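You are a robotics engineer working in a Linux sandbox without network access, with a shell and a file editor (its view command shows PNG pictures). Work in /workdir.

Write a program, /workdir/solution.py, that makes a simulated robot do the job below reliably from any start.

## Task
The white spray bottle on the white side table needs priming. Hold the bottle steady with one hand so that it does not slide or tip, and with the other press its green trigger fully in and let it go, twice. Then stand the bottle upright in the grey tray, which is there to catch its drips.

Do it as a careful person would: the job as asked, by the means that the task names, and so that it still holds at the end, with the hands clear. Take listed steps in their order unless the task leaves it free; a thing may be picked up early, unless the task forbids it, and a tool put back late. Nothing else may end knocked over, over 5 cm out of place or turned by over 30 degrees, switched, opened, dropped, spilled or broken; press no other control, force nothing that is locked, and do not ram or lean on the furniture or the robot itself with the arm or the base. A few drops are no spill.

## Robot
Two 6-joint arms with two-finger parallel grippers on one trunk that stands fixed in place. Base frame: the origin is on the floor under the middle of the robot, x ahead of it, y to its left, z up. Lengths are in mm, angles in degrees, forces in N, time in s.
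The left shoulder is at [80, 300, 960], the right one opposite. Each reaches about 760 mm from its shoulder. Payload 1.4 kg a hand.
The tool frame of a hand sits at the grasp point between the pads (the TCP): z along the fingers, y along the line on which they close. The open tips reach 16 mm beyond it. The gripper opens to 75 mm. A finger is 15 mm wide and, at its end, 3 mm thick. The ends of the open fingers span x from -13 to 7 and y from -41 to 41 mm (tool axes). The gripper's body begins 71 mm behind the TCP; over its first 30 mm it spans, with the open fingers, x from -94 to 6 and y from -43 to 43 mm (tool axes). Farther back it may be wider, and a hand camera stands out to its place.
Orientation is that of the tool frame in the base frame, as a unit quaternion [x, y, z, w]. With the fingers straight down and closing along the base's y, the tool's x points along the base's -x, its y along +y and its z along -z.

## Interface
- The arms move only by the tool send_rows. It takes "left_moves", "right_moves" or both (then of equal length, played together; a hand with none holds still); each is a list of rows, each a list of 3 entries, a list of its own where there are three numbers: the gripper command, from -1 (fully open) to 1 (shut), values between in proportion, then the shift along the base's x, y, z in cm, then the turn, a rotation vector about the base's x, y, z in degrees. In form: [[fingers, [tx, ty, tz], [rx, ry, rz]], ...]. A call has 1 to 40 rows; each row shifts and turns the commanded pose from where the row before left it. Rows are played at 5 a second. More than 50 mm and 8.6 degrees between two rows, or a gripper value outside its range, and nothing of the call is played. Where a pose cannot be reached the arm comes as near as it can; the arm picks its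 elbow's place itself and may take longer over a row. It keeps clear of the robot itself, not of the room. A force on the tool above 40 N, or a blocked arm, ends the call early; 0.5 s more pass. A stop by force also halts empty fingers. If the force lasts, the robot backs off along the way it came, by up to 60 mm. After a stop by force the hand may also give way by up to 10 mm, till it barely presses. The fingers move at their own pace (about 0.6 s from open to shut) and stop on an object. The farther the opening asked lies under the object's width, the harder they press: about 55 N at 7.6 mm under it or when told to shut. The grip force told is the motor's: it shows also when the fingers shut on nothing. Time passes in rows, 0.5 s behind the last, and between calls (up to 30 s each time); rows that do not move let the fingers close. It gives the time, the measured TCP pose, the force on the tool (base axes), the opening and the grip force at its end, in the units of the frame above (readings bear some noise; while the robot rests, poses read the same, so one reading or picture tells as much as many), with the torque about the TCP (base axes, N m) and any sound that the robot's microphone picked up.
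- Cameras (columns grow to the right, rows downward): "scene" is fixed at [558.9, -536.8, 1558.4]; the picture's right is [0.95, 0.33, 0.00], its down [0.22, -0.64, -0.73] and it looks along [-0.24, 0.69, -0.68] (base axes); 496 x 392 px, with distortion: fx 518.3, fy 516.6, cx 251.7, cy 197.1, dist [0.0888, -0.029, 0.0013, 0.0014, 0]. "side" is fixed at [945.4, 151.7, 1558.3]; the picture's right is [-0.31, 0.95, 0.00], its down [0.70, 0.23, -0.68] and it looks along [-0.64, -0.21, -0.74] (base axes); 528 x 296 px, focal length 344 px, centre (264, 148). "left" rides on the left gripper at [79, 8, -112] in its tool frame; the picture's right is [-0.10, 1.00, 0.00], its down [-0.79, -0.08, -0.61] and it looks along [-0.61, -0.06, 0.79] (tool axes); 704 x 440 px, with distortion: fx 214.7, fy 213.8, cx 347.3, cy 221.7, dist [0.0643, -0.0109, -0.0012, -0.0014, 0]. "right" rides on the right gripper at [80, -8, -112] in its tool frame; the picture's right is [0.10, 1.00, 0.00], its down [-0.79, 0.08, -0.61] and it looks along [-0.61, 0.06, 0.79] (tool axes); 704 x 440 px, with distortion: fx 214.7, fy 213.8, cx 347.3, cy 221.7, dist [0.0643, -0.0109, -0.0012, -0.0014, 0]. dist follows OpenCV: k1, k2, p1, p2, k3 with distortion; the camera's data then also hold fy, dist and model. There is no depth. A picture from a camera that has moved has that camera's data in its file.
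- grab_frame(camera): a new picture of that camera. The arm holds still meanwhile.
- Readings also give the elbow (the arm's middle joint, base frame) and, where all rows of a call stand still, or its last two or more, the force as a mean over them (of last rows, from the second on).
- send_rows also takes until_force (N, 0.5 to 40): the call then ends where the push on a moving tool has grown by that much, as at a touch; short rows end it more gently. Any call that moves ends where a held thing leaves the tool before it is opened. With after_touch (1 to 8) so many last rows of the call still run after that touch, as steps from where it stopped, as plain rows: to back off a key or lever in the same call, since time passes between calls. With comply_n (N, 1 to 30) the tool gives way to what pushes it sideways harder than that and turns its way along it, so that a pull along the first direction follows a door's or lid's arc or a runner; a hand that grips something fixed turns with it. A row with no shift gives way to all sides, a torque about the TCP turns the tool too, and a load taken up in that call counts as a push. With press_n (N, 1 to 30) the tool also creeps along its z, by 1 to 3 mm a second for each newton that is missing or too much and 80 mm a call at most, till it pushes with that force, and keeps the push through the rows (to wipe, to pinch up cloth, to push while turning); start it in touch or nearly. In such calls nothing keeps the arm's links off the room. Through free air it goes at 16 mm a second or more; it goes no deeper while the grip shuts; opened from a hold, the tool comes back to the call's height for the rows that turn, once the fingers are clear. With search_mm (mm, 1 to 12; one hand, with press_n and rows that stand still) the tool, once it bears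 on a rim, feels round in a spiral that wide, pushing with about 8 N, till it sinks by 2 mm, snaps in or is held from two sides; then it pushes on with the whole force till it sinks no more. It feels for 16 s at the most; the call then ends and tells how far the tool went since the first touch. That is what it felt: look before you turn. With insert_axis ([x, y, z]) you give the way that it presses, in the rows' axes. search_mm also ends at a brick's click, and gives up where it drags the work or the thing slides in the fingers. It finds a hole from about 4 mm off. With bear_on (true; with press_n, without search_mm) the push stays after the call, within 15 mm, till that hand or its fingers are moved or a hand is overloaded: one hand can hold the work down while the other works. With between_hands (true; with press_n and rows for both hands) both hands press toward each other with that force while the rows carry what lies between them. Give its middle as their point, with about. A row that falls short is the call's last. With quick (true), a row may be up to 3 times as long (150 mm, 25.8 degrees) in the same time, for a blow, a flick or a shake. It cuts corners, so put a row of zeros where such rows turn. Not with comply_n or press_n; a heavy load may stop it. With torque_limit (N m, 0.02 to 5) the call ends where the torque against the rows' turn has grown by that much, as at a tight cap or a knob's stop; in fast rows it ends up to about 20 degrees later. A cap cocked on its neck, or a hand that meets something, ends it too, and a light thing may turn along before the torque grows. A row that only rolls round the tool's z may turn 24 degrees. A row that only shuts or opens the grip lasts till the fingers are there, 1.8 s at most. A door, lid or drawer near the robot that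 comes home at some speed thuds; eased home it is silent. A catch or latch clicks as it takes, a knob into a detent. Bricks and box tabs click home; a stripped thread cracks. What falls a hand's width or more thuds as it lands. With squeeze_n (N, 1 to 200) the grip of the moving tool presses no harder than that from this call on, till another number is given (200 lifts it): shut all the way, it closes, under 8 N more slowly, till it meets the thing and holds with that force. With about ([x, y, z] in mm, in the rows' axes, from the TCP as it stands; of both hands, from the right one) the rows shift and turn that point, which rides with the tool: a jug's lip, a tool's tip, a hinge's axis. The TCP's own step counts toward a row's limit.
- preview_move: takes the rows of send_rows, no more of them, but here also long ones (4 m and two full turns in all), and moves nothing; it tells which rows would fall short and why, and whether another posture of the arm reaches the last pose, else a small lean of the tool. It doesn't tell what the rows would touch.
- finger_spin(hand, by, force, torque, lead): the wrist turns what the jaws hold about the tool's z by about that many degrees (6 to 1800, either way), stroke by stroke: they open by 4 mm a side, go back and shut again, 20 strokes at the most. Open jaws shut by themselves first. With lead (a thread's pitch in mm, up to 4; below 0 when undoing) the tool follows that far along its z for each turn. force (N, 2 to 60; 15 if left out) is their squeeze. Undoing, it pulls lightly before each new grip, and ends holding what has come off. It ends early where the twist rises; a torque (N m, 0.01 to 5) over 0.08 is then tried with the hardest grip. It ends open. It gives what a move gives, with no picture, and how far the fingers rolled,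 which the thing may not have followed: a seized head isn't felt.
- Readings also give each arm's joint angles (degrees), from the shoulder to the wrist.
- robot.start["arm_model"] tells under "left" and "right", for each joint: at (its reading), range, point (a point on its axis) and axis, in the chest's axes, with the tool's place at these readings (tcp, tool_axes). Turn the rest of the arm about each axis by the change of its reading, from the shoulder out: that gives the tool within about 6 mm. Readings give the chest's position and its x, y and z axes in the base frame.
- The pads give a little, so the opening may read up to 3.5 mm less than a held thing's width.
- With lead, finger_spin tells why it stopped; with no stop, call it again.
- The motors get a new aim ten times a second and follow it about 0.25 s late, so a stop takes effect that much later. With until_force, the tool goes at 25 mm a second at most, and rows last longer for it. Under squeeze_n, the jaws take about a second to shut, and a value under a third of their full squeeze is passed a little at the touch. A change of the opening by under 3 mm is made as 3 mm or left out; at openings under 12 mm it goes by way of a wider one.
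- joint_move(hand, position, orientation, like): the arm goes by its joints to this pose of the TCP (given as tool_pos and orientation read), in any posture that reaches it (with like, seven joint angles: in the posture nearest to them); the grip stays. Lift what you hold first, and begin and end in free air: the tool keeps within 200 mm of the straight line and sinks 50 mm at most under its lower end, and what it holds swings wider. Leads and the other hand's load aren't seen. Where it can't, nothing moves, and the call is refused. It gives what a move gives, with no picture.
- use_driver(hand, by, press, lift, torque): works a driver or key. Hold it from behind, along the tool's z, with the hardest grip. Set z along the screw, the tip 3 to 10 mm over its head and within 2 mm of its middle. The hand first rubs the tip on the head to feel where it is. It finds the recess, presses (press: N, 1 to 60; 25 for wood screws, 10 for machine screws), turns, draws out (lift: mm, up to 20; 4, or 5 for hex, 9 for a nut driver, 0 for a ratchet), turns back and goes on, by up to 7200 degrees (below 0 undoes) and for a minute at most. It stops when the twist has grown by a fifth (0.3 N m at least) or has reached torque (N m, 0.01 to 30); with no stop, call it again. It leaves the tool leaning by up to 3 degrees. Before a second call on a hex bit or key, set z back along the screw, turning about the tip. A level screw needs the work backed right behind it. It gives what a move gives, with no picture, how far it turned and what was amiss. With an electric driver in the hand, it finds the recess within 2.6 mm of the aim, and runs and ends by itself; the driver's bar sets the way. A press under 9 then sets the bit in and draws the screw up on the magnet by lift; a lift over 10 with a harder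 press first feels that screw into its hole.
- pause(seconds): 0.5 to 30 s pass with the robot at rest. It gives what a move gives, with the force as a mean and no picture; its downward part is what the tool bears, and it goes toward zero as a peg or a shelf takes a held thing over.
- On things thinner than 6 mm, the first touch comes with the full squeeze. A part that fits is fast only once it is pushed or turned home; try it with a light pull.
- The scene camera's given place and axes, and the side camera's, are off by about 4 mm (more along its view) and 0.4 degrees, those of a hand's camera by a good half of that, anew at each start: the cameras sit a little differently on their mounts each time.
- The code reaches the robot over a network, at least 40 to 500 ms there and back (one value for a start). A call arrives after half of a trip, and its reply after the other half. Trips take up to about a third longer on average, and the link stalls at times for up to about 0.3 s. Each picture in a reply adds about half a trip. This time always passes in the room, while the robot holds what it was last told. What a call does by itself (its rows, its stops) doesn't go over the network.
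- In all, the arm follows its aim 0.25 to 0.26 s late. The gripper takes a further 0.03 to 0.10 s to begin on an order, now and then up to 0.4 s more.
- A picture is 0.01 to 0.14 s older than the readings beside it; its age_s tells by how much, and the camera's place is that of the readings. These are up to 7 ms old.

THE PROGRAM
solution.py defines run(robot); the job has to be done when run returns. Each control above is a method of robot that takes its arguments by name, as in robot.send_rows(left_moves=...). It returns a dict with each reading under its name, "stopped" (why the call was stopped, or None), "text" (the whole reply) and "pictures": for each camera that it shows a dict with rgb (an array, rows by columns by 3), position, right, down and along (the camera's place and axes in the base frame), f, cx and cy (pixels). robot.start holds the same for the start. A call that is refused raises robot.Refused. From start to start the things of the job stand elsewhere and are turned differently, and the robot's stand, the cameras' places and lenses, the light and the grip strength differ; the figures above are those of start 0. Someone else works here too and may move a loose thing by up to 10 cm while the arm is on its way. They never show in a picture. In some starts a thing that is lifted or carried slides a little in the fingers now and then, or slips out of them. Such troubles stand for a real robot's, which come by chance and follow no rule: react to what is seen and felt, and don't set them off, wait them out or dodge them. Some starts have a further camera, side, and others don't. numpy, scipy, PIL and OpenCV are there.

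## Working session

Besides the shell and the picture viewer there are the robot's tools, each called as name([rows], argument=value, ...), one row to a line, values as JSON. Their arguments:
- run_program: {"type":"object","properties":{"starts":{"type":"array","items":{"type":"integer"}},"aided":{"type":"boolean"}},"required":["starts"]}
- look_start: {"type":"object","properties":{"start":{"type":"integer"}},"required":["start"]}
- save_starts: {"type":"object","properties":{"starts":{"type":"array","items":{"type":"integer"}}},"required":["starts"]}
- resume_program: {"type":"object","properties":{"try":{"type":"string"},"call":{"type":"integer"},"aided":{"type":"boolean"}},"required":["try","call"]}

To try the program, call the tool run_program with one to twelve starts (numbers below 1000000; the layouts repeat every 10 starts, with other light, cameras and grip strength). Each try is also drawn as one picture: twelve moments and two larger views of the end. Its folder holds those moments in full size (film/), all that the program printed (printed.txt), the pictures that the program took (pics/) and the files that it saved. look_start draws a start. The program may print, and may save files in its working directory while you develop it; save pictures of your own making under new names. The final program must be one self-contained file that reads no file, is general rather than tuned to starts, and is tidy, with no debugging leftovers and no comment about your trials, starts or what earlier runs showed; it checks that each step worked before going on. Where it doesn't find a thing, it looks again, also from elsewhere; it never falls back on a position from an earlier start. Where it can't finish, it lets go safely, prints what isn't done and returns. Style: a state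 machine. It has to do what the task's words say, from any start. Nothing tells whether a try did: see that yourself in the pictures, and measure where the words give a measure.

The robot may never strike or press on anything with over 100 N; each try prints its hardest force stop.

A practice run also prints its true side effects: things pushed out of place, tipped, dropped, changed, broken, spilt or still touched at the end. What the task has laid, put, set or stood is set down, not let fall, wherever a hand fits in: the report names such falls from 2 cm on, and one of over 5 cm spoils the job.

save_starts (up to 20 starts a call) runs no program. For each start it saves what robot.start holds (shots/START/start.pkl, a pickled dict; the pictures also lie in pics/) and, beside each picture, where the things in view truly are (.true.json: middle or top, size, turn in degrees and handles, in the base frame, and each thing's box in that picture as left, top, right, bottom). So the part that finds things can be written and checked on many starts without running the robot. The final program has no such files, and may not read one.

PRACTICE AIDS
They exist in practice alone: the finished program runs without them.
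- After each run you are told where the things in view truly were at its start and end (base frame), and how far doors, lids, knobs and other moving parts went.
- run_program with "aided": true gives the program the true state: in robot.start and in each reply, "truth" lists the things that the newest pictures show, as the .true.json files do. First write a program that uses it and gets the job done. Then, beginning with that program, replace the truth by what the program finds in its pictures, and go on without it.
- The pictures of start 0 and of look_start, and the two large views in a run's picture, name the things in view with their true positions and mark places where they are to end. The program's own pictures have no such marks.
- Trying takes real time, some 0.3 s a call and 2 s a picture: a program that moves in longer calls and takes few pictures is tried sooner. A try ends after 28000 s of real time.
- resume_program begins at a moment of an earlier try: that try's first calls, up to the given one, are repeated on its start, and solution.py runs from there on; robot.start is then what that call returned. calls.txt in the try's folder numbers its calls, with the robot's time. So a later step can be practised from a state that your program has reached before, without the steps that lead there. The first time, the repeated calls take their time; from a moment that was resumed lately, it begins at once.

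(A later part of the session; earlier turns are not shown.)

```bash
cd /workdir; cat src/f_rig.py src/g_plan.py
```

```text
# ---------------------------------------------------------------- moving

JOINT_STIFFNESS = np.array([80.0, 80.0, 80.0, 10.0, 10.0, 10.0])  # N m / rad
JOINT_PLAY = np.array([0.2, 0.9, 0.65, 0.5, 0.35, 0.3])  # by how much friction holds a joint back
JOINT_DOUBT = np.array([1.0, 1.0, 1.0, 3.0, 3.0, 3.0])
SIGHTING_DOUBT = np.array([6.0, 6.0, 6.0, 0.7, 0.7, 0.7])
BOTTLE_WEIGHT = 7.3
BOTTLE_MASS_CENTRE = np.array([0.0, 0.0, 85.0])


class Setback(Exception):
    """A step didn't work."""


def between(A, B, mm, degrees=None):
    """Poses on the straight way from A to B, both included, at most so far apart."""
    shift, turn = B[:3, 3] - A[:3, 3], rotvec(B[:3, :3] @ A[:3, :3].T)
    count = int(max(norm(shift) / mm, norm(turn) / (degrees or min(7.0, mm / 3)))) + 1
    return [pose(rot(turn * t) @ A[:3, :3], A[:3, 3] + shift * t) for t in np.linspace(0, 1, count + 1)]


def refined(poses, mm, degrees=None):
    return poses[:1] + [T for A, B in zip(poses, poses[1:]) for T in between(A, B, mm, degrees)[1:]]


def within(A, B, mm, degrees):
    return norm(A[:3, 3] - B[:3, 3]) < mm and norm(rotvec(A[:3, :3] @ B[:3, :3].T)) < degrees


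def backed(T, by):
    return T @ pose(p=(0, 0, -by))


def row(opening, shift=(0, 0, 0), turn=(0, 0, 0)):
    return [1 - 2 * opening / FULL_OPENING, [float(mm) / 10 for mm in shift], [float(degrees) for degrees in turn]]


def posture(hand, T):
    q = joints_for(hand, T)
    if q is None:
        raise Setback(f"the {hand} arm doesn't reach that far")
    return q


def sag(hand, q, centre):
    """By how much the soft joints give under the bottle's weight, which acts at centre (tool frame)."""
    heights = np.array([apply(link_frames(hand, q + 0.1 * nudge)[3], centre)[2]
                        for nudge in np.r_[np.zeros((1, 6)), np.eye(6)]])
    levers = (heights[1:] - heights[0]) / np.radians(0.1) / 1000
    return np.degrees(BOTTLE_WEIGHT * levers / JOINT_STIFFNESS)


def laden(hand, T, centre):
    """The pose to command so that the arm rests at T with the bottle in its hand."""
    q = posture(hand, T)
    return link_frames(hand, q + sag(hand, q, centre))[3]


class Misreading:
    """How a tool's true pose departs from its reading: errors of the joints, and a rest in the tool's frame."""

    def __init__(self, hand):
        self.hand, self.errors, self.rest = hand, np.zeros(6), np.eye(4)

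    def bent(self, T, errors):
        q = joints_for(self.hand, T)
        return T if q is None else link_frames(self.hand, q + errors)[3]

    def true(self, read):
        return self.bent(read, self.errors) @ self.rest

    def read(self, true):
        return self.bent(true @ inv(self.rest), -self.errors)

    def learn(self, read, true):
        slopes = np.array([departure(self.bent(read, nudge), read, read[:3, 3]) / SIGHTING_DOUBT for nudge in np.eye(6)])
        miss = departure(true, read, read[:3, 3]) / SIGHTING_DOUBT
        self.errors = np.linalg.solve(slopes @ slopes.T + np.diag(JOINT_DOUBT ** -2), slopes @ miss)
        self.rest = inv(self.bent(read, self.errors)) @ true


class Rig:
    """The robot, with what is known of where its hands and cameras truly are."""

    def __init__(self, robot):
        self.robot, self.readings = robot, robot.start
        self.fixed_cameras = {name: np.array(picture["position"])
                              for name, picture in robot.start["pictures"].items() if name not in HANDS}
        self.camera_error = {}
        self.misreading = {hand: Misreading(hand) for hand in HANDS}
        self.opening = dict.fromkeys(HANDS, FULL_OPENING)
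        self.gripped = {}  # the width that a hand has closed on
        self.command = {}  # joint angles commanded to a hand that bears the bottle
        self.trim = np.zeros(6)  # what its joints give beyond the expected sag

    def read(self, hand):
        return read_tool(self.readings, hand)

    def tool(self, hand):
        return self.misreading[hand].true(self.read(hand))

    def width(self, hand):
        return self.readings[hand + "_grip_width"]

    def holds(self, hand):
        return self.width(hand) > 15 and self.readings[hand + "_finger_force"] > 15

    def has_slipped(self, hand):
        return not self.holds(hand) or abs(self.width(hand) - self.gripped[hand]) > 2.5

    def skin(self, hand):
        q = joints_for(hand, self.tool(hand))
        return arm_skin(hand, read_joints(self.readings, hand) if q is None else q, self.width(hand))

    def take(self, hand, readings):
        self.readings = readings
        if readings["stopped"]:
            self.command.pop(hand, None)
            raise Setback(f"the {hand} arm stopped ({readings['stopped']})")

    def send(self, hand, rows):
        for i in range(0, len(rows), 40):
            self.take(hand, self.robot.send_rows(**{hand + "_moves": rows[i:i + 40]}))

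    def follow(self, hand, path):
        """Lead an unladen hand from where it is along true poses."""
        poses = refined([self.read(hand)] + [self.misreading[hand].read(T) for T in path[1:]], 45, 8)
        self.send(hand, [row(self.opening[hand], B[:3, 3] - A[:3, 3], rotvec(B[:3, :3] @ A[:3, :3].T))
                         for A, B in zip(poses, poses[1:])])

    def line(self, hand, T, mm):
        self.follow(hand, between(self.tool(hand), T, mm))

    def settle(self, hand, T, mm):
        """Go straight to T, and make up for what the soft arm falls short by."""
        for _ in range(4):
            if not within(self.tool(hand), T, 2.0, 2.0):
                self.line(hand, T, mm)
        if not within(self.tool(hand), T, 8, 6):
            raise Setback(f"the {hand} hand doesn't get to its place")

    def pause(self):
        self.readings = self.robot.pause(seconds=1.5)

    def grip(self, hand, opening, shift=(0, 0, 0)):
        """Move the fingers, and the hand along with them; it is a row slower to start."""
        before, self.opening[hand] = self.opening[hand], opening
        self.send(hand, [row(before, shift)] * any(shift) + [row(opening)] * 5)
        self.gripped[hand] = self.width(hand)

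    # Under the bottle's weight the arm hangs so far below its command that rows count it as
    # blocked. So a laden hand goes by short joint moves, each checked against the expected sag.

    def hop(self, hand, q, expected):
        self.command[hand] = np.clip(q, JOINT_LOW, JOINT_HIGH)
        T = link_frames(hand, self.command[hand])[3]
        self.take(hand, self.robot.joint_move(hand=hand, position=T[:3, 3].tolist(),
                                              orientation=Rotation.from_matrix(T[:3, :3]).as_quat().tolist(),
                                              like=self.readings[hand + "_joint angles"]))
        if self.has_slipped(hand):
            raise Setback(f"the bottle has slipped in the {hand} hand")
        if not within(self.read(hand), expected, 45, 12):
            raise Setback(f"the {hand} arm doesn't follow")

    def bear(self, hand, centre):
        """Take up the bottle's weight, which acts at centre; with None, hand it over to what it stands on."""
        T = self.read(hand)
        q = posture(hand, T)
        self.trim = np.zeros(6)
        for step in joint_line(self.command.get(hand, q), q if centre is None else q + sag(hand, q, centre), 25)[1:]:
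            self.hop(hand, step, T)
        if centre is None:
            self.command.clear()

    def convey(self, hand, path, centre):
        """Lead a laden hand from where it is along true poses, making up for sag and friction."""
        def excess(q):
            return self.command.get(hand, q) - q - sag(hand, q, centre)

        for T in map(self.misreading[hand].read, path[1:]):
            before, wanted = posture(hand, self.read(hand)), posture(hand, T)
            self.trim = np.clip(self.trim, excess(before) - 1.2 * JOINT_PLAY, excess(before) + 1.2 * JOINT_PLAY)
            push = JOINT_PLAY * np.clip((wanted - before) / 0.3, -1, 1)
            self.hop(hand, wanted + sag(hand, wanted, centre) + self.trim + push, T)
            after = posture(hand, self.read(hand))
            self.trim += 0.6 * (abs(after - before) > 0.15) * (excess(after) - JOINT_PLAY * np.sign(after - before)
                                                               - self.trim)

    def look(self, cameras, point):
        views = []
        for name in cameras:
            view = View(name, self.robot.grab_frame(camera=name)["pictures"][name], self.readings)
            if name in HANDS:
                view.error = self.tool(name) @ inv(view.tool)
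            elif name in self.camera_error:
                view.error, view.doubt = self.camera_error[name], FITTED_DOUBT
            view.hide_robot(point, {hand: self.tool(hand) for hand in HANDS})
            views.append(view)
        return views

    def learn(self, views):
        """Take from fitted views how far the hands and cameras are off their readings."""
        for view in views:
            if view.name in HANDS:
                self.misreading[view.name].learn(view.tool, view.error @ view.tool)
            else:
                self.camera_error[view.name] = view.error
# ---------------------------------------------------------------- planning

LOOKOUTS = [{"left": pose(aim(-40, 42), (340, 230, 1160)), "right": pose(aim(35, 36), (330, -290, 1150))},
            {"left": pose(aim(-15, 48), (330, 150, 1150)), "right": pose(aim(15, 48), (330, -150, 1150))},
            {"left": pose(aim(-28, 28), (340, 360, 1160)), "right": pose(aim(28, 28), (340, -360, 1160))}]
OVER_TABLE, OVER_RIM = 18.0, 41.0  # heights at which the bottle is carried
WORK_HALF_WIDTH = 430.0  # farther to the side, the arms stay high
STAND_EDGE, STAND_MARGIN = (130.0, 816.0), 28.0  # x and z of the upper front edge of the robot's stand
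STAMP_SKIN = skin([rod(50, 0, 85, 12)], 12.0)


class Grasp:
    """A tool pose in the bottle's frame, with the fingers' opening and the width that they close on."""

    def __init__(self, azimuth, pitch, target, short, opening, width=30, best_ease=9.0, roll=0.0):
        self.T = pose(aim(azimuth, pitch, roll), np.array(target, float) - short * rz(azimuth)[:, 0])
        self.opening, self.width, self.best_ease = opening, width, best_ease

    def ease(self):
        """By how much the open hand may be off on its way in without touching the bottle."""
        points = np.concatenate([apply(backed(self.T, by), hand_skin(self.opening)) for by in (0, 2, 12, 24)])
        return min(bottle_shape().tree.query(points, distance_upper_bound=10)[0].min() - 0.5, self.best_ease)


SIDES = (1, -1)
# On the body from behind, or on the head from either end.
HOLDS = ([Grasp(0, pitch, (0, 0, 117 - 2 * pitch), 22, 75, 56) for pitch in (15, 20, 25, 30)]
         + [Grasp(azimuth, pitch, (10, 0, 260), 0, 66, 23, 5.0) for azimuth in (0, 180) for pitch in (20, 30, 38, 45)])
# From the side, one finger before the trigger and the other behind the collar.
TRIGGER_PINCHES = [Grasp(side * azimuth, pitch, (x, 0, z), short, 75, best_ease=ease, roll=side * roll)
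                   for side in SIDES for azimuth, pitch, roll, x, z, short, ease in (
                       (90, -8, 0, 15.6, 195.1, 1.2, 4.2), (90, -4, 0, 16, 195.1, 2.4, 3.6),
                       (95, -8, 0.6, 15.3, 196.1, -0.3, 5.1), (95, -4, 0.3, 15.6, 195.6, 0.8, 4.6),
                       (95, 0, 0, 16, 195.2, 1.8, 4.1), (100, -4, 1.7, 14.8, 195.3, -1.3, 5.4),
                       (100, 0, 1.4, 15.1, 195.1, 0, 5), (100, 8, 0, 15.7, 194.1, 1.9, 4),
                       (105, 0, 1.6, 14.8, 194.7, -2.4, 5.9), (105, 8, 4.8, 12.8, 191.4, 0.9, 4.5),
                       (110, -8, 4.3, 13.7, 199, -4.4, 6.5), (110, 0, 6.1, 12, 191.6, -3.8, 6.4),
                       (110, 8, 9.4, 10.1, 189.2, 0, 5.1))]
# On the collar, in line with the head: should the bottle slip, the hand springs up past the head.
IN_LINE_GRASPS = ([Grasp(0, pitch, (0, 0, 202), 2, 66) for pitch in (-8, 0, 10, 20, 30)]
                  + [Grasp(180, pitch, (0, 0, 204), 4 + 0.4 * pitch, 66, best_ease=7.0) for pitch in (0, 8)])
# On the neck from the side, for where no hand gets in line.
SIDE_GRASPS = [Grasp(side * azimuth, pitch, (0, 0, 190), 6, opening, best_ease=6.5) for side in SIDES
               for azimuth, pitch, opening in ((90, 0, 50), (100, 0, 46), (100, 10, 46))]


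def standoff(hand, T):
    """A pose from which to look before going in to T, and the joints' room on that way."""
    low = T[2, 3] < TABLE_TOP + 150
    options = [shifted(backed(T, back), (up + 25 * low) * UP) for back, up in ((135, 20), (110, 50), (85, 85))]
    rooms = [joint_room(hand, option) for option in options]
    k = np.argmax(np.minimum(rooms, 10))
    return options[k], min(rooms[k] + 4, joint_room(hand, T, backed(T, 75)))


def worth(grasp, room):
    """How good a way of taking the bottle is; above 0 where it can be done."""
    if room <= 6 or grasp.ease < 2.5:
        return 0.0
    return min(grasp.ease, 7, (room - 6) / 2.5) + 0.1 * grasp.ease + min(room, 30) / 30


class Obstacles:
    """The table top, the robot's stand and the surfaces of what else an arm has to keep clear of."""

    def __init__(self, *skins):
        self.tree = cKDTree(np.concatenate(skins))

    def clearance(self, points):
        heights = points[:, 2] - TABLE_TOP - 110 * (abs(points[:, 1]) > WORK_HALF_WIDTH)
        from_stand = norm(np.maximum(points[:, ::2] - STAND_EDGE, 0), axis=1) - STAND_MARGIN
        return min(self.tree.query(points, distance_upper_bound=60)[0].min(), heights.min(), from_stand.min(), 60)

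    def of_arm(self, hand, T, opening):
        q = joints_for(hand, T)
        return -1.0 if q is None else self.clearance(arm_skin(hand, q, opening))

    def admit(self, hand, T, opening):
        """Whether a hand has room to go in to T and out again."""
        return all(self.of_arm(hand, stage, opening) > 10 for stage in (T, backed(T, 40), backed(T, 75))) \
            and self.of_arm(hand, standoff(hand, T)[0], opening) > 25


def route(hand, start, goal, opening, obstacles):
    """Tool poses on a free way between two poses, or None."""
    def clearance(q):
        return obstacles.clearance(arm_skin(hand, q, opening))

    def free(qa, qb):
        line = joint_line(qa, qb, 45)
        return all(clearance(line[k]) >= margin for k in rng.permutation(len(line)))

    q0, q1, rng = joints_for(hand, start), joints_for(hand, goal), np.random.default_rng(0)
    if q0 is None or q1 is None:
        return None
    margin = min(40, clearance(q0) - 3, clearance(q1) - 3)
    detours = rng.normal(0, [12, 20, 20, 20, 20, 15], (150, 6))
    for detour in [np.zeros(6)] + sorted(detours, key=norm):
        via = np.clip((q0 + q1) / 2 + detour, JOINT_LOW + 5, JOINT_HIGH - 5)
        if clearance(via) >= margin and free(q0, via) and free(via, q1):
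            return [link_frames(hand, q)[3]
                    for q in joint_line(q0, via, 40) + joint_line(via, q1, 40)[1:]]
    return None


@functools.cache
def gap_between(hold, pinch):
    return cKDTree(apply(hold.T, hand_skin(hold.width))).query(
        apply(pinch.T, hand_skin(75)), distance_upper_bound=30)[0].min()


def priming_ways(B, failures, around):
    """(worth, holder, hold, pinch) for a bottle standing at B, the best first."""
    def rated(hand, grasps):
        worths = [worth(grasp, standoff(hand, B @ grasp.T)[1]) * 0.7 ** failures[hand, grasp]
                  for grasp in grasps]
        return [(value, grasp) for value, grasp in zip(worths, grasps)
                if value > 2.3 and around.admit(hand, B @ grasp.T, grasp.opening)]

    ways = [(min(a, b, gap_between(hold, pinch) - 8) + 0.3 * (a + b), holder, hold, pinch) for holder in HANDS
            for (a, hold), (b, pinch) in itertools.product(rated(holder, HOLDS),
                                                           rated(other(holder), TRIGGER_PINCHES))
            if gap_between(hold, pinch) > 10]
    return sorted(ways, key=lambda way: -way[0])


def carrying_cost(hand, grasp, B):
    """How hard it is for this hand to lift the bottle from B or to set it down there."""
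    T = B @ grasp.T
    lifted = shifted(T, OVER_RIM * UP)
    if not worth(grasp, joint_room(hand, T, lifted)):
        return np.inf
    command = laden(hand, lifted, apply(inv(grasp.T), BOTTLE_MASS_CENTRE))
    value = worth(grasp, min(standoff(hand, T)[1], joint_room(hand, command) + 2))
    return 1 / value + (0.2 if grasp in IN_LINE_GRASPS else 1.2) if value else np.inf


def tray_poses(tray):
    """Ways to stand the bottle in the tray, and what each costs for being askew."""
    turns = list(itertools.product((0, 180), (0, 7, -7, 14, -14, 18, -18, 22, -22)))
    return ([tray @ pose(rz(half + askew), TRAY_FLOOR * UP) for half, askew in turns],
            np.array([(askew / 40) ** 2 for _, askew in turns]))


def first_moves(B, stops, goals, goal_costs, failures):
    """(carrier, grasp, where to set down) for getting from B to a goal, the best first.

    The way may lead over one or two of the stops, where the bottle is taken anew."""
    def costs(poses):
        return np.reshape([carrying_cost(*carrier, T) for T in poses for carrier in carriers], (-1, len(carriers)))

    carriers = list(itertools.product(HANDS, IN_LINE_GRASPS + SIDE_GRASPS))
    at_stops, at_goals = costs(stops), costs(goals) + goal_costs[:, None]
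    onward = (at_stops + at_goals.min(0)).min(1)
    onward = np.minimum(onward, (at_stops + (at_stops + onward[:, None]).min(0, initial=np.inf)).min(1))
    effort = np.array([norm(departure(stop, B, B[:3, 3]) / np.repeat([3000, 1200], 3)) for stop in stops])
    here = costs([B]) + [0.08 * failures[carrier] for carrier in carriers]
    totals = here + np.r_[at_goals, at_stops + (onward + effort)[:, None]]
    best = zip(*np.unravel_index(np.argsort(totals, axis=None)[:300], totals.shape))
    return [(*carriers[k], (goals + stops)[i]) for i, k in best if totals[i, k] < np.inf]


def upright(B, height):
    """The bottle's pose, set upright about its collar and brought to this height above the table."""
    return pose(rz(yaw_of(B)), (*apply(B, COLLAR)[:2], TABLE_TOP + height))


def base_margin(B, tray):
    """How far the bottle's base lies within the tray's walls; below 0 by as much as it sticks out."""
    return (TRAY_INSIDE - abs(apply(inv(tray) @ B, BOTTLE_BASE)[:, :2])).min()


def in_tray(B, tray):
    return base_margin(B, tray) > -5


def borne(B, tray):
    """The bottle's pose as it is carried over B's place: low, but above the rim near the tray."""
    beyond = np.maximum(abs(apply(inv(tray) @ upright(B, 0), BOTTLE_BASE)[:, :2]) - TRAY_OUTSIDE, 0)
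    return upright(B, OVER_RIM if norm(beyond, axis=1).min() < 30 else OVER_TABLE)


def carry_path(hand, in_hand, start, goal, tray):
    """Poses of the upright bottle from above start to above goal, or None where the arm can't follow."""
    ends = [joints_for(hand, borne(B, tray) @ inv(in_hand)) for B in (start, goal)]
    if any(q is None for q in ends):
        return None
    fine = [borne(link_frames(hand, q)[3] @ in_hand, tray) for q in joint_line(*ends, 6)]
    path = fine[:1]
    for B in fine:
        if B is fine[-1] or not within(B, path[-1], 17, 5):
            path.append(B)
    tools, centre = [B @ inv(in_hand) for B in path], apply(in_hand, BOTTLE_MASS_CENTRE)
    if joint_room(hand, *tools) < 0 or joint_room(hand, *[laden(hand, T, centre) for T in tools]) < -2:
        return None
    return path


def vantages(hand, point, in_the_way, other_eye):
    """Poses from which a hand's camera sees what stands at point well, the best first."""
    target, options = point + 100 * UP, []
    other_sight = (target - other_eye) / norm(target - other_eye)
    for azimuth, pitch, distance in itertools.product(range(-90, 91, 15), (38, 50, 62), (330, 400, 480)):
        sight = aim(azimuth, pitch - 11)[:, 2]
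        eye = target - distance * sight
        T = pose(aim(azimuth, pitch), eye) @ pose(p=(-80, 0, 112))
        if joint_room(hand, T) > 8:
            rays = np.concatenate([np.linspace(eye, point + height * UP, 12) for height in (20, 120)])
            unblocked = min(in_the_way.query(rays)[0].min(), 70)
            options.append((unblocked - distance / 8 - abs(pitch - 48) / 2 - 80 * max(sight @ other_sight - 0.6, 0), T))
    return [T for _, T in sorted(options, key=lambda option: -option[0])]
```

```bash
cd /workdir; cat src/a_geom.py src/b_arm.py src/c_shapes.py
```

```text
# ---------------------------------------------------------------- geometry

UP = np.array([0.0, 0.0, 1.0])
norm = np.linalg.norm


def rot(vector):
    """Rotation matrix of a rotation vector in degrees."""
    return cv2.Rodrigues(np.radians(np.asarray(vector, float)))[0]


def rotvec(R):
    return np.degrees(Rotation.from_matrix(R).as_rotvec())


def rx(angle):
    return rot([angle, 0, 0])


def ry(angle):
    return rot([0, angle, 0])


def rz(angle):
    return rot([0, 0, angle])


def pose(R=None, p=(0, 0, 0)):
    T = np.eye(4)
    if R is not None:
        T[:3, :3] = R
    T[:3, 3] = p
    return T


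def inv(T):
    return pose(T[:3, :3].T, -T[:3, :3].T @ T[:3, 3])


def apply(T, points):
    return np.asarray(points, float) @ T[:3, :3].T + T[:3, 3]


def shifted(T, by):
    return pose(T[:3, :3], T[:3, 3] + by)


def twist(x, pivot):
    """The rigid motion that shifts by x[:3] and turns by x[3:] about pivot."""
    R = rot(x[3:])
    return pose(R, pivot + x[:3] - R @ pivot)


def wrap(angle, period=360.0):
    return (angle + period / 2) % period - period / 2


def yaw_of(T):
    return np.degrees(np.arctan2(T[1, 0], T[0, 0]))


def tilt_of(T):
    return np.degrees(np.arccos(np.clip(T[2, 2], -1, 1)))


def aim(azimuth, pitch, roll=0.0):
    """Tool orientation: fingers toward azimuth, pitch below level, camera underneath."""
    return rz(azimuth) @ ry(90 + pitch) @ rz(roll)


def box(xs, ys, zs):
    return np.array(list(itertools.product(xs, ys, zs)), float)


# ---------------------------------------------------------------- the arms

HANDS = ("left", "right")
ARM_BASE = {"left": np.array([60.0, 300.0, 960.0]), "right": np.array([60.0, -300.0, 960.0])}
SHOULDER, UPPER_ARM, FOREARM = (20, 0, 0), (0, 0, 264), (-60, 0, 245)
WRIST, WRIST_TO_TCP = (0, 0, 74), (44, 0, 166.3)
JOINT_LOW = np.array([-148.0, -88.0, 24.0, -88.0, -88.0, -118.0])
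JOINT_HIGH = np.array([148.0, 118.0, 175.0, 88.0, 88.0, 118.0])
FULL_OPENING = 75.0


def other(hand):
    return HANDS[1 - HANDS.index(hand)]


def link_frames(hand, q):
    """Frames of the upper arm, forearm, wrist link and tool at joint angles q."""
    upper = pose(rz(q[0]), ARM_BASE[hand]) @ pose(ry(q[1]), SHOULDER)
    fore = upper @ pose(ry(q[2]), UPPER_ARM)
    wrist = fore @ pose(ry(q[3]), FOREARM)
    return upper, fore, wrist, wrist @ pose(rx(q[4]) @ rz(q[5]), WRIST) @ pose(p=WRIST_TO_TCP)


def joints_for(hand, T):
    """Elbow-up joint angles for a tool pose, or None where it is out of reach."""
    w = apply(T, -np.array(WRIST_TO_TCP)) - ARM_BASE[hand]
    swing = np.degrees(np.arctan2(w[1], w[0]))
    M = rz(-swing) @ T[:3, :3]
    lean = (np.arctan2(M[0, 2], M[2, 2]) + 1) % (2 * np.pi) - 1
    out = np.hypot(w[0], w[1]) - SHOULDER[0] - WRIST[2] * np.sin(lean)
    up = w[2] - WRIST[2] * np.cos(lean)
    a, b = norm(UPPER_ARM), norm(FOREARM)
    cosine = (out ** 2 + up ** 2 - a ** 2 - b ** 2) / (2 * a * b)
    if abs(cosine) >= 1:
        return None
    bend = np.arccos(cosine)
    shoulder = np.arctan2(out, up) - np.arctan2(b * np.sin(bend), a + b * np.cos(bend))
    elbow = bend - np.arctan2(FOREARM[0], FOREARM[2])
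    return np.r_[swing, np.degrees([shoulder, elbow, lean - shoulder - elbow,
                                    np.arcsin(np.clip(-M[1, 2], -1, 1)),
                                    np.arctan2(M[1, 0], M[1, 1])])]


def joint_room(hand, *poses):
    """Degrees left to the nearest joint limit over these tool poses; below 0 is out of reach."""
    room = np.inf
    for T in poses:
        q = joints_for(hand, T)
        if q is None:
            return -90.0
        room = min(room, (q - JOINT_LOW).min(), (JOINT_HIGH - q).min())
    return room


def joint_line(q0, q1, mm):
    """Joint angles on the straight way between two postures, the hand about so far apart."""
    count = int(np.abs(q1 - q0) @ np.radians([450, 450, 400, 250, 200, 120]) / mm) + 1
    return list(np.linspace(q0, q1, count + 1))


def read_tool(readings, hand):
    return pose(Rotation.from_quat(readings[hand + "_orientation"]).as_matrix(),
                readings[hand + "_tool_pos"])


def read_joints(readings, hand):
    q = np.delete(np.array(readings[hand + "_joint angles"], float), 2) - [0, 0, 0, 0, 90, 0]
    side = 1 if hand == "left" else -1
    return q * [-side, 1, 1, 1, -side, -side]


# ---------------------------------------------------------------- shapes

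WHITE, GREEN, DARK = 1, 2, 3
TABLE_TOP = 820.0

# The bottle's frame: origin under its middle, x toward the nozzle, z up.
# Sections of its body: height, half length, half width, squareness.
BOTTLE_SECTIONS = [(0, 47, 24, 2.6), (6, 52.5, 28, 2.6), (100, 53, 29, 2.6), (114, 49.6, 27.1, 2.6),
                   (129, 42, 22.9, 2.5), (145, 33.5, 20.4, 2.4), (161, 24.9, 20.8, 2.2),
                   (180, 15.3, 15.3, 2), (190.5, 13.7, 13.7, 2), (210, 13.7, 13.7, 2)]
# Collar and stem: radius, bottom, top.
BOTTLE_ROUNDS = [(16.2, 210, 228.3), (10.9, 228.3, 240)]
# Flat parts: colour, half width, outline in x and z.
BOTTLE_SLABS = [
    (WHITE, 11.3, [(-16.9, 238.2), (43.7, 248.5), (43.7, 269.5), (-19.8, 269.5), (-31.4, 262.4)]),
    (WHITE, 11.3, [(-16.9, 238.2), (-31.4, 262.4), (-39.5, 232.4), (-33.7, 227.7)]),
    (GREEN, 7.2, [(43.7, 254), (57.5, 254), (57.5, 268.7), (43.7, 268.7)])]
TRIGGER_SLABS = [(GREEN, 6.1, [(31.1, 247), (40.1, 248), (46.5, 222.7), (39.6, 222.7)]),
                 (GREEN, 6.1, [(38.5, 203), (43.7, 203), (46.5, 222.7), (39.6, 222.7)])]
TRIGGER_PIVOT, TRIGGER_TRAVEL = np.array([35.5, 0.0, 248.0]), 20.0
# Labels, both framed in green: side, half length, top.
BOTTLE_LABELS = [(1, 49, 101.4), (-1, 45.2, 88.5)]
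TRAY_OUTSIDE, TRAY_INSIDE, TRAY_HEIGHT, TRAY_FLOOR = (67.5, 47.5), (63.5, 43.5), 28.0, 3.0
# Sections of a finger in the tool frame: z, x from, x to, thickness.
FINGER_SECTIONS = [(16, -3.2, 7, 1.5), (0, -19.3, 7, 3.5), (-14, -27.8, 7, 5.6), (-40, -44.7, 7, 15.9),
                   (-57, -93, 7, 22), (-70, -93, 7, 22)]


def oval(z, a, b, squareness=2.0, count=32):
    t = np.linspace(0, 2 * np.pi, count, endpoint=False)
    r = (abs(np.cos(t)) ** squareness + abs(np.sin(t)) ** squareness) ** (-1 / squareness)
    return np.stack([a * r * np.cos(t), b * r * np.sin(t), np.full(count, float(z))], 1)


BOTTLE_BASE = oval(*BOTTLE_SECTIONS[1])


def rod(radius, bottom, top, count=32):
    return np.r_[oval(bottom, radius, radius, count=count), oval(top, radius, radius, count=count)]


def slab(half_width, outline):
    return np.array([(x, y, z) for x, z in outline for y in (-half_width, half_width)], float)


def skin(pieces, spacing):
    """Points spread over the surfaces of convex pieces."""
    points = []
    for corners in pieces:
        for a, b, c in corners[ConvexHull(corners).simplices]:
            n = int(max(norm(b - a), norm(c - b), norm(a - c)) / spacing) + 1
            u, v = np.triu_indices(n + 1)
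            points.append(a + np.outer(u / n, b - a) + np.outer(1 - v / n, c - a))
    points = np.concatenate(points)
    return points[np.unique(np.round(points / (0.7 * spacing)), axis=0, return_index=True)[1]]


def label_borders(side, half, top):
    """Stretches of a label's border: start, end, surface normal, direction away from the label."""
    _, a, b, n = BOTTLE_SECTIONS[2]
    x = np.linspace(-half, half, 13)
    rim = np.stack([x, side * b * (1 - abs(x / a) ** n) ** (1 / n), np.full(13, top)], 1)
    normals = np.sign(rim) * abs(rim / [a, b, 1]) ** (n - 1) / [a, b, np.inf]
    normals /= norm(normals, axis=1)[:, None]
    return ([(rim[k], rim[k + 1], (normals[k] + normals[k + 1]) / 2, UP) for k in range(12)]
            + [(rim[k], rim[k] * [1, 1, 0], normals[k], np.cross(normals[k], UP) * side * np.sign(x[k]))
               for k in (0, 12)])


class Shape:
    """Convex pieces with a colour each, and the labels on them."""

    def __init__(self, pieces, labels=(), seen_above=-np.inf, share=0.55):
        self.pieces = pieces          # (corners, colour)
        self.labels = labels
        self.borders = [border for label in labels for border in label_borders(*label)]
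        self.seen_above = seen_above  # the outline below this z isn't used
        self.share = share            # of the outline that a picture has to confirm

    def skin(self):
        return skin([corners for corners, _ in self.pieces], 3.0)

    def tree(self):
        return cKDTree(self.skin)


def trigger_pose(angle):
    return twist(np.array([0, 0, 0, 0, angle, 0.0]), TRIGGER_PIVOT)


@functools.cache
def bottle_shape(trigger=0.0):
    rings = [oval(*section) for section in BOTTLE_SECTIONS]
    pieces = [(np.r_[low, high], WHITE) for low, high in zip(rings, rings[1:])]
    pieces += [(rod(*size), GREEN) for size in BOTTLE_ROUNDS]
    pieces += [(slab(*size), colour) for colour, *size in BOTTLE_SLABS]
    pieces += [(apply(trigger_pose(trigger), slab(*size)), colour) for colour, *size in TRIGGER_SLABS]
    return Shape(pieces, BOTTLE_LABELS, seen_above=TRAY_HEIGHT + 4)


@functools.cache
def tray_shape():
    middles = box(*[(6 - half, half - 6) for half in TRAY_OUTSIDE], [0])
    corner = np.r_[oval(0.5, 3.7, 3.7, count=12), oval(TRAY_HEIGHT - 0.5, 4.9, 4.9, count=12)]
    return Shape([(np.concatenate([corner + middle for middle in middles]), DARK)], share=0.72)


def finger_pieces(opening):
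    return [np.concatenate([box((x0, x1), side * (opening / 2 + np.array([0, thick])), [z])
                            for z, x0, x1, thick in sections])
            for side in (-1, 1) for sections in zip(FINGER_SECTIONS, FINGER_SECTIONS[1:])]


PALM_PIECES = [box((-94, 7), (-43, 43), (-88, -69)),           # slides of the fingers
               box((-94, -70), (-16, 16), (-106, -88)),
               rod(30, -196, -88, 12) + (-44, 0, 0),           # motor
               box((-15, 75), (-13, 13), (-124, -112)),        # camera stalk
               box((72, 101), (-21, 21), (-135, -106))]        # camera
LINK_PIECES = [[box((-42, 42), (-42, 42), (-35, 300))],
               [box((-98, -20), (-40, 40), (-40, 280)), box((-40, 40), (-45, 45), (-40, 40))],
               [box((-38, 38), (-40, 40), (-35, 45)), box((-105, -30), (-32, 32), (20, 106))]]
PALM_SKIN = skin(PALM_PIECES, 12.0)
LINK_SKINS = [skin(pieces, 24.0) for pieces in LINK_PIECES]


@functools.cache
def hand_skin(opening):
    fingers = np.reshape(finger_pieces(opening), (2, -1, 3))  # each touches as its convex hull
    return np.r_[skin(fingers, 5.0), PALM_SKIN]


def arm_skin(hand, q, opening):
    *links, tool = link_frames(hand, q)
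    return np.concatenate([apply(tool, hand_skin(round(opening)))]
                          + [apply(T, points) for T, points in zip(links, LINK_SKINS)])
```

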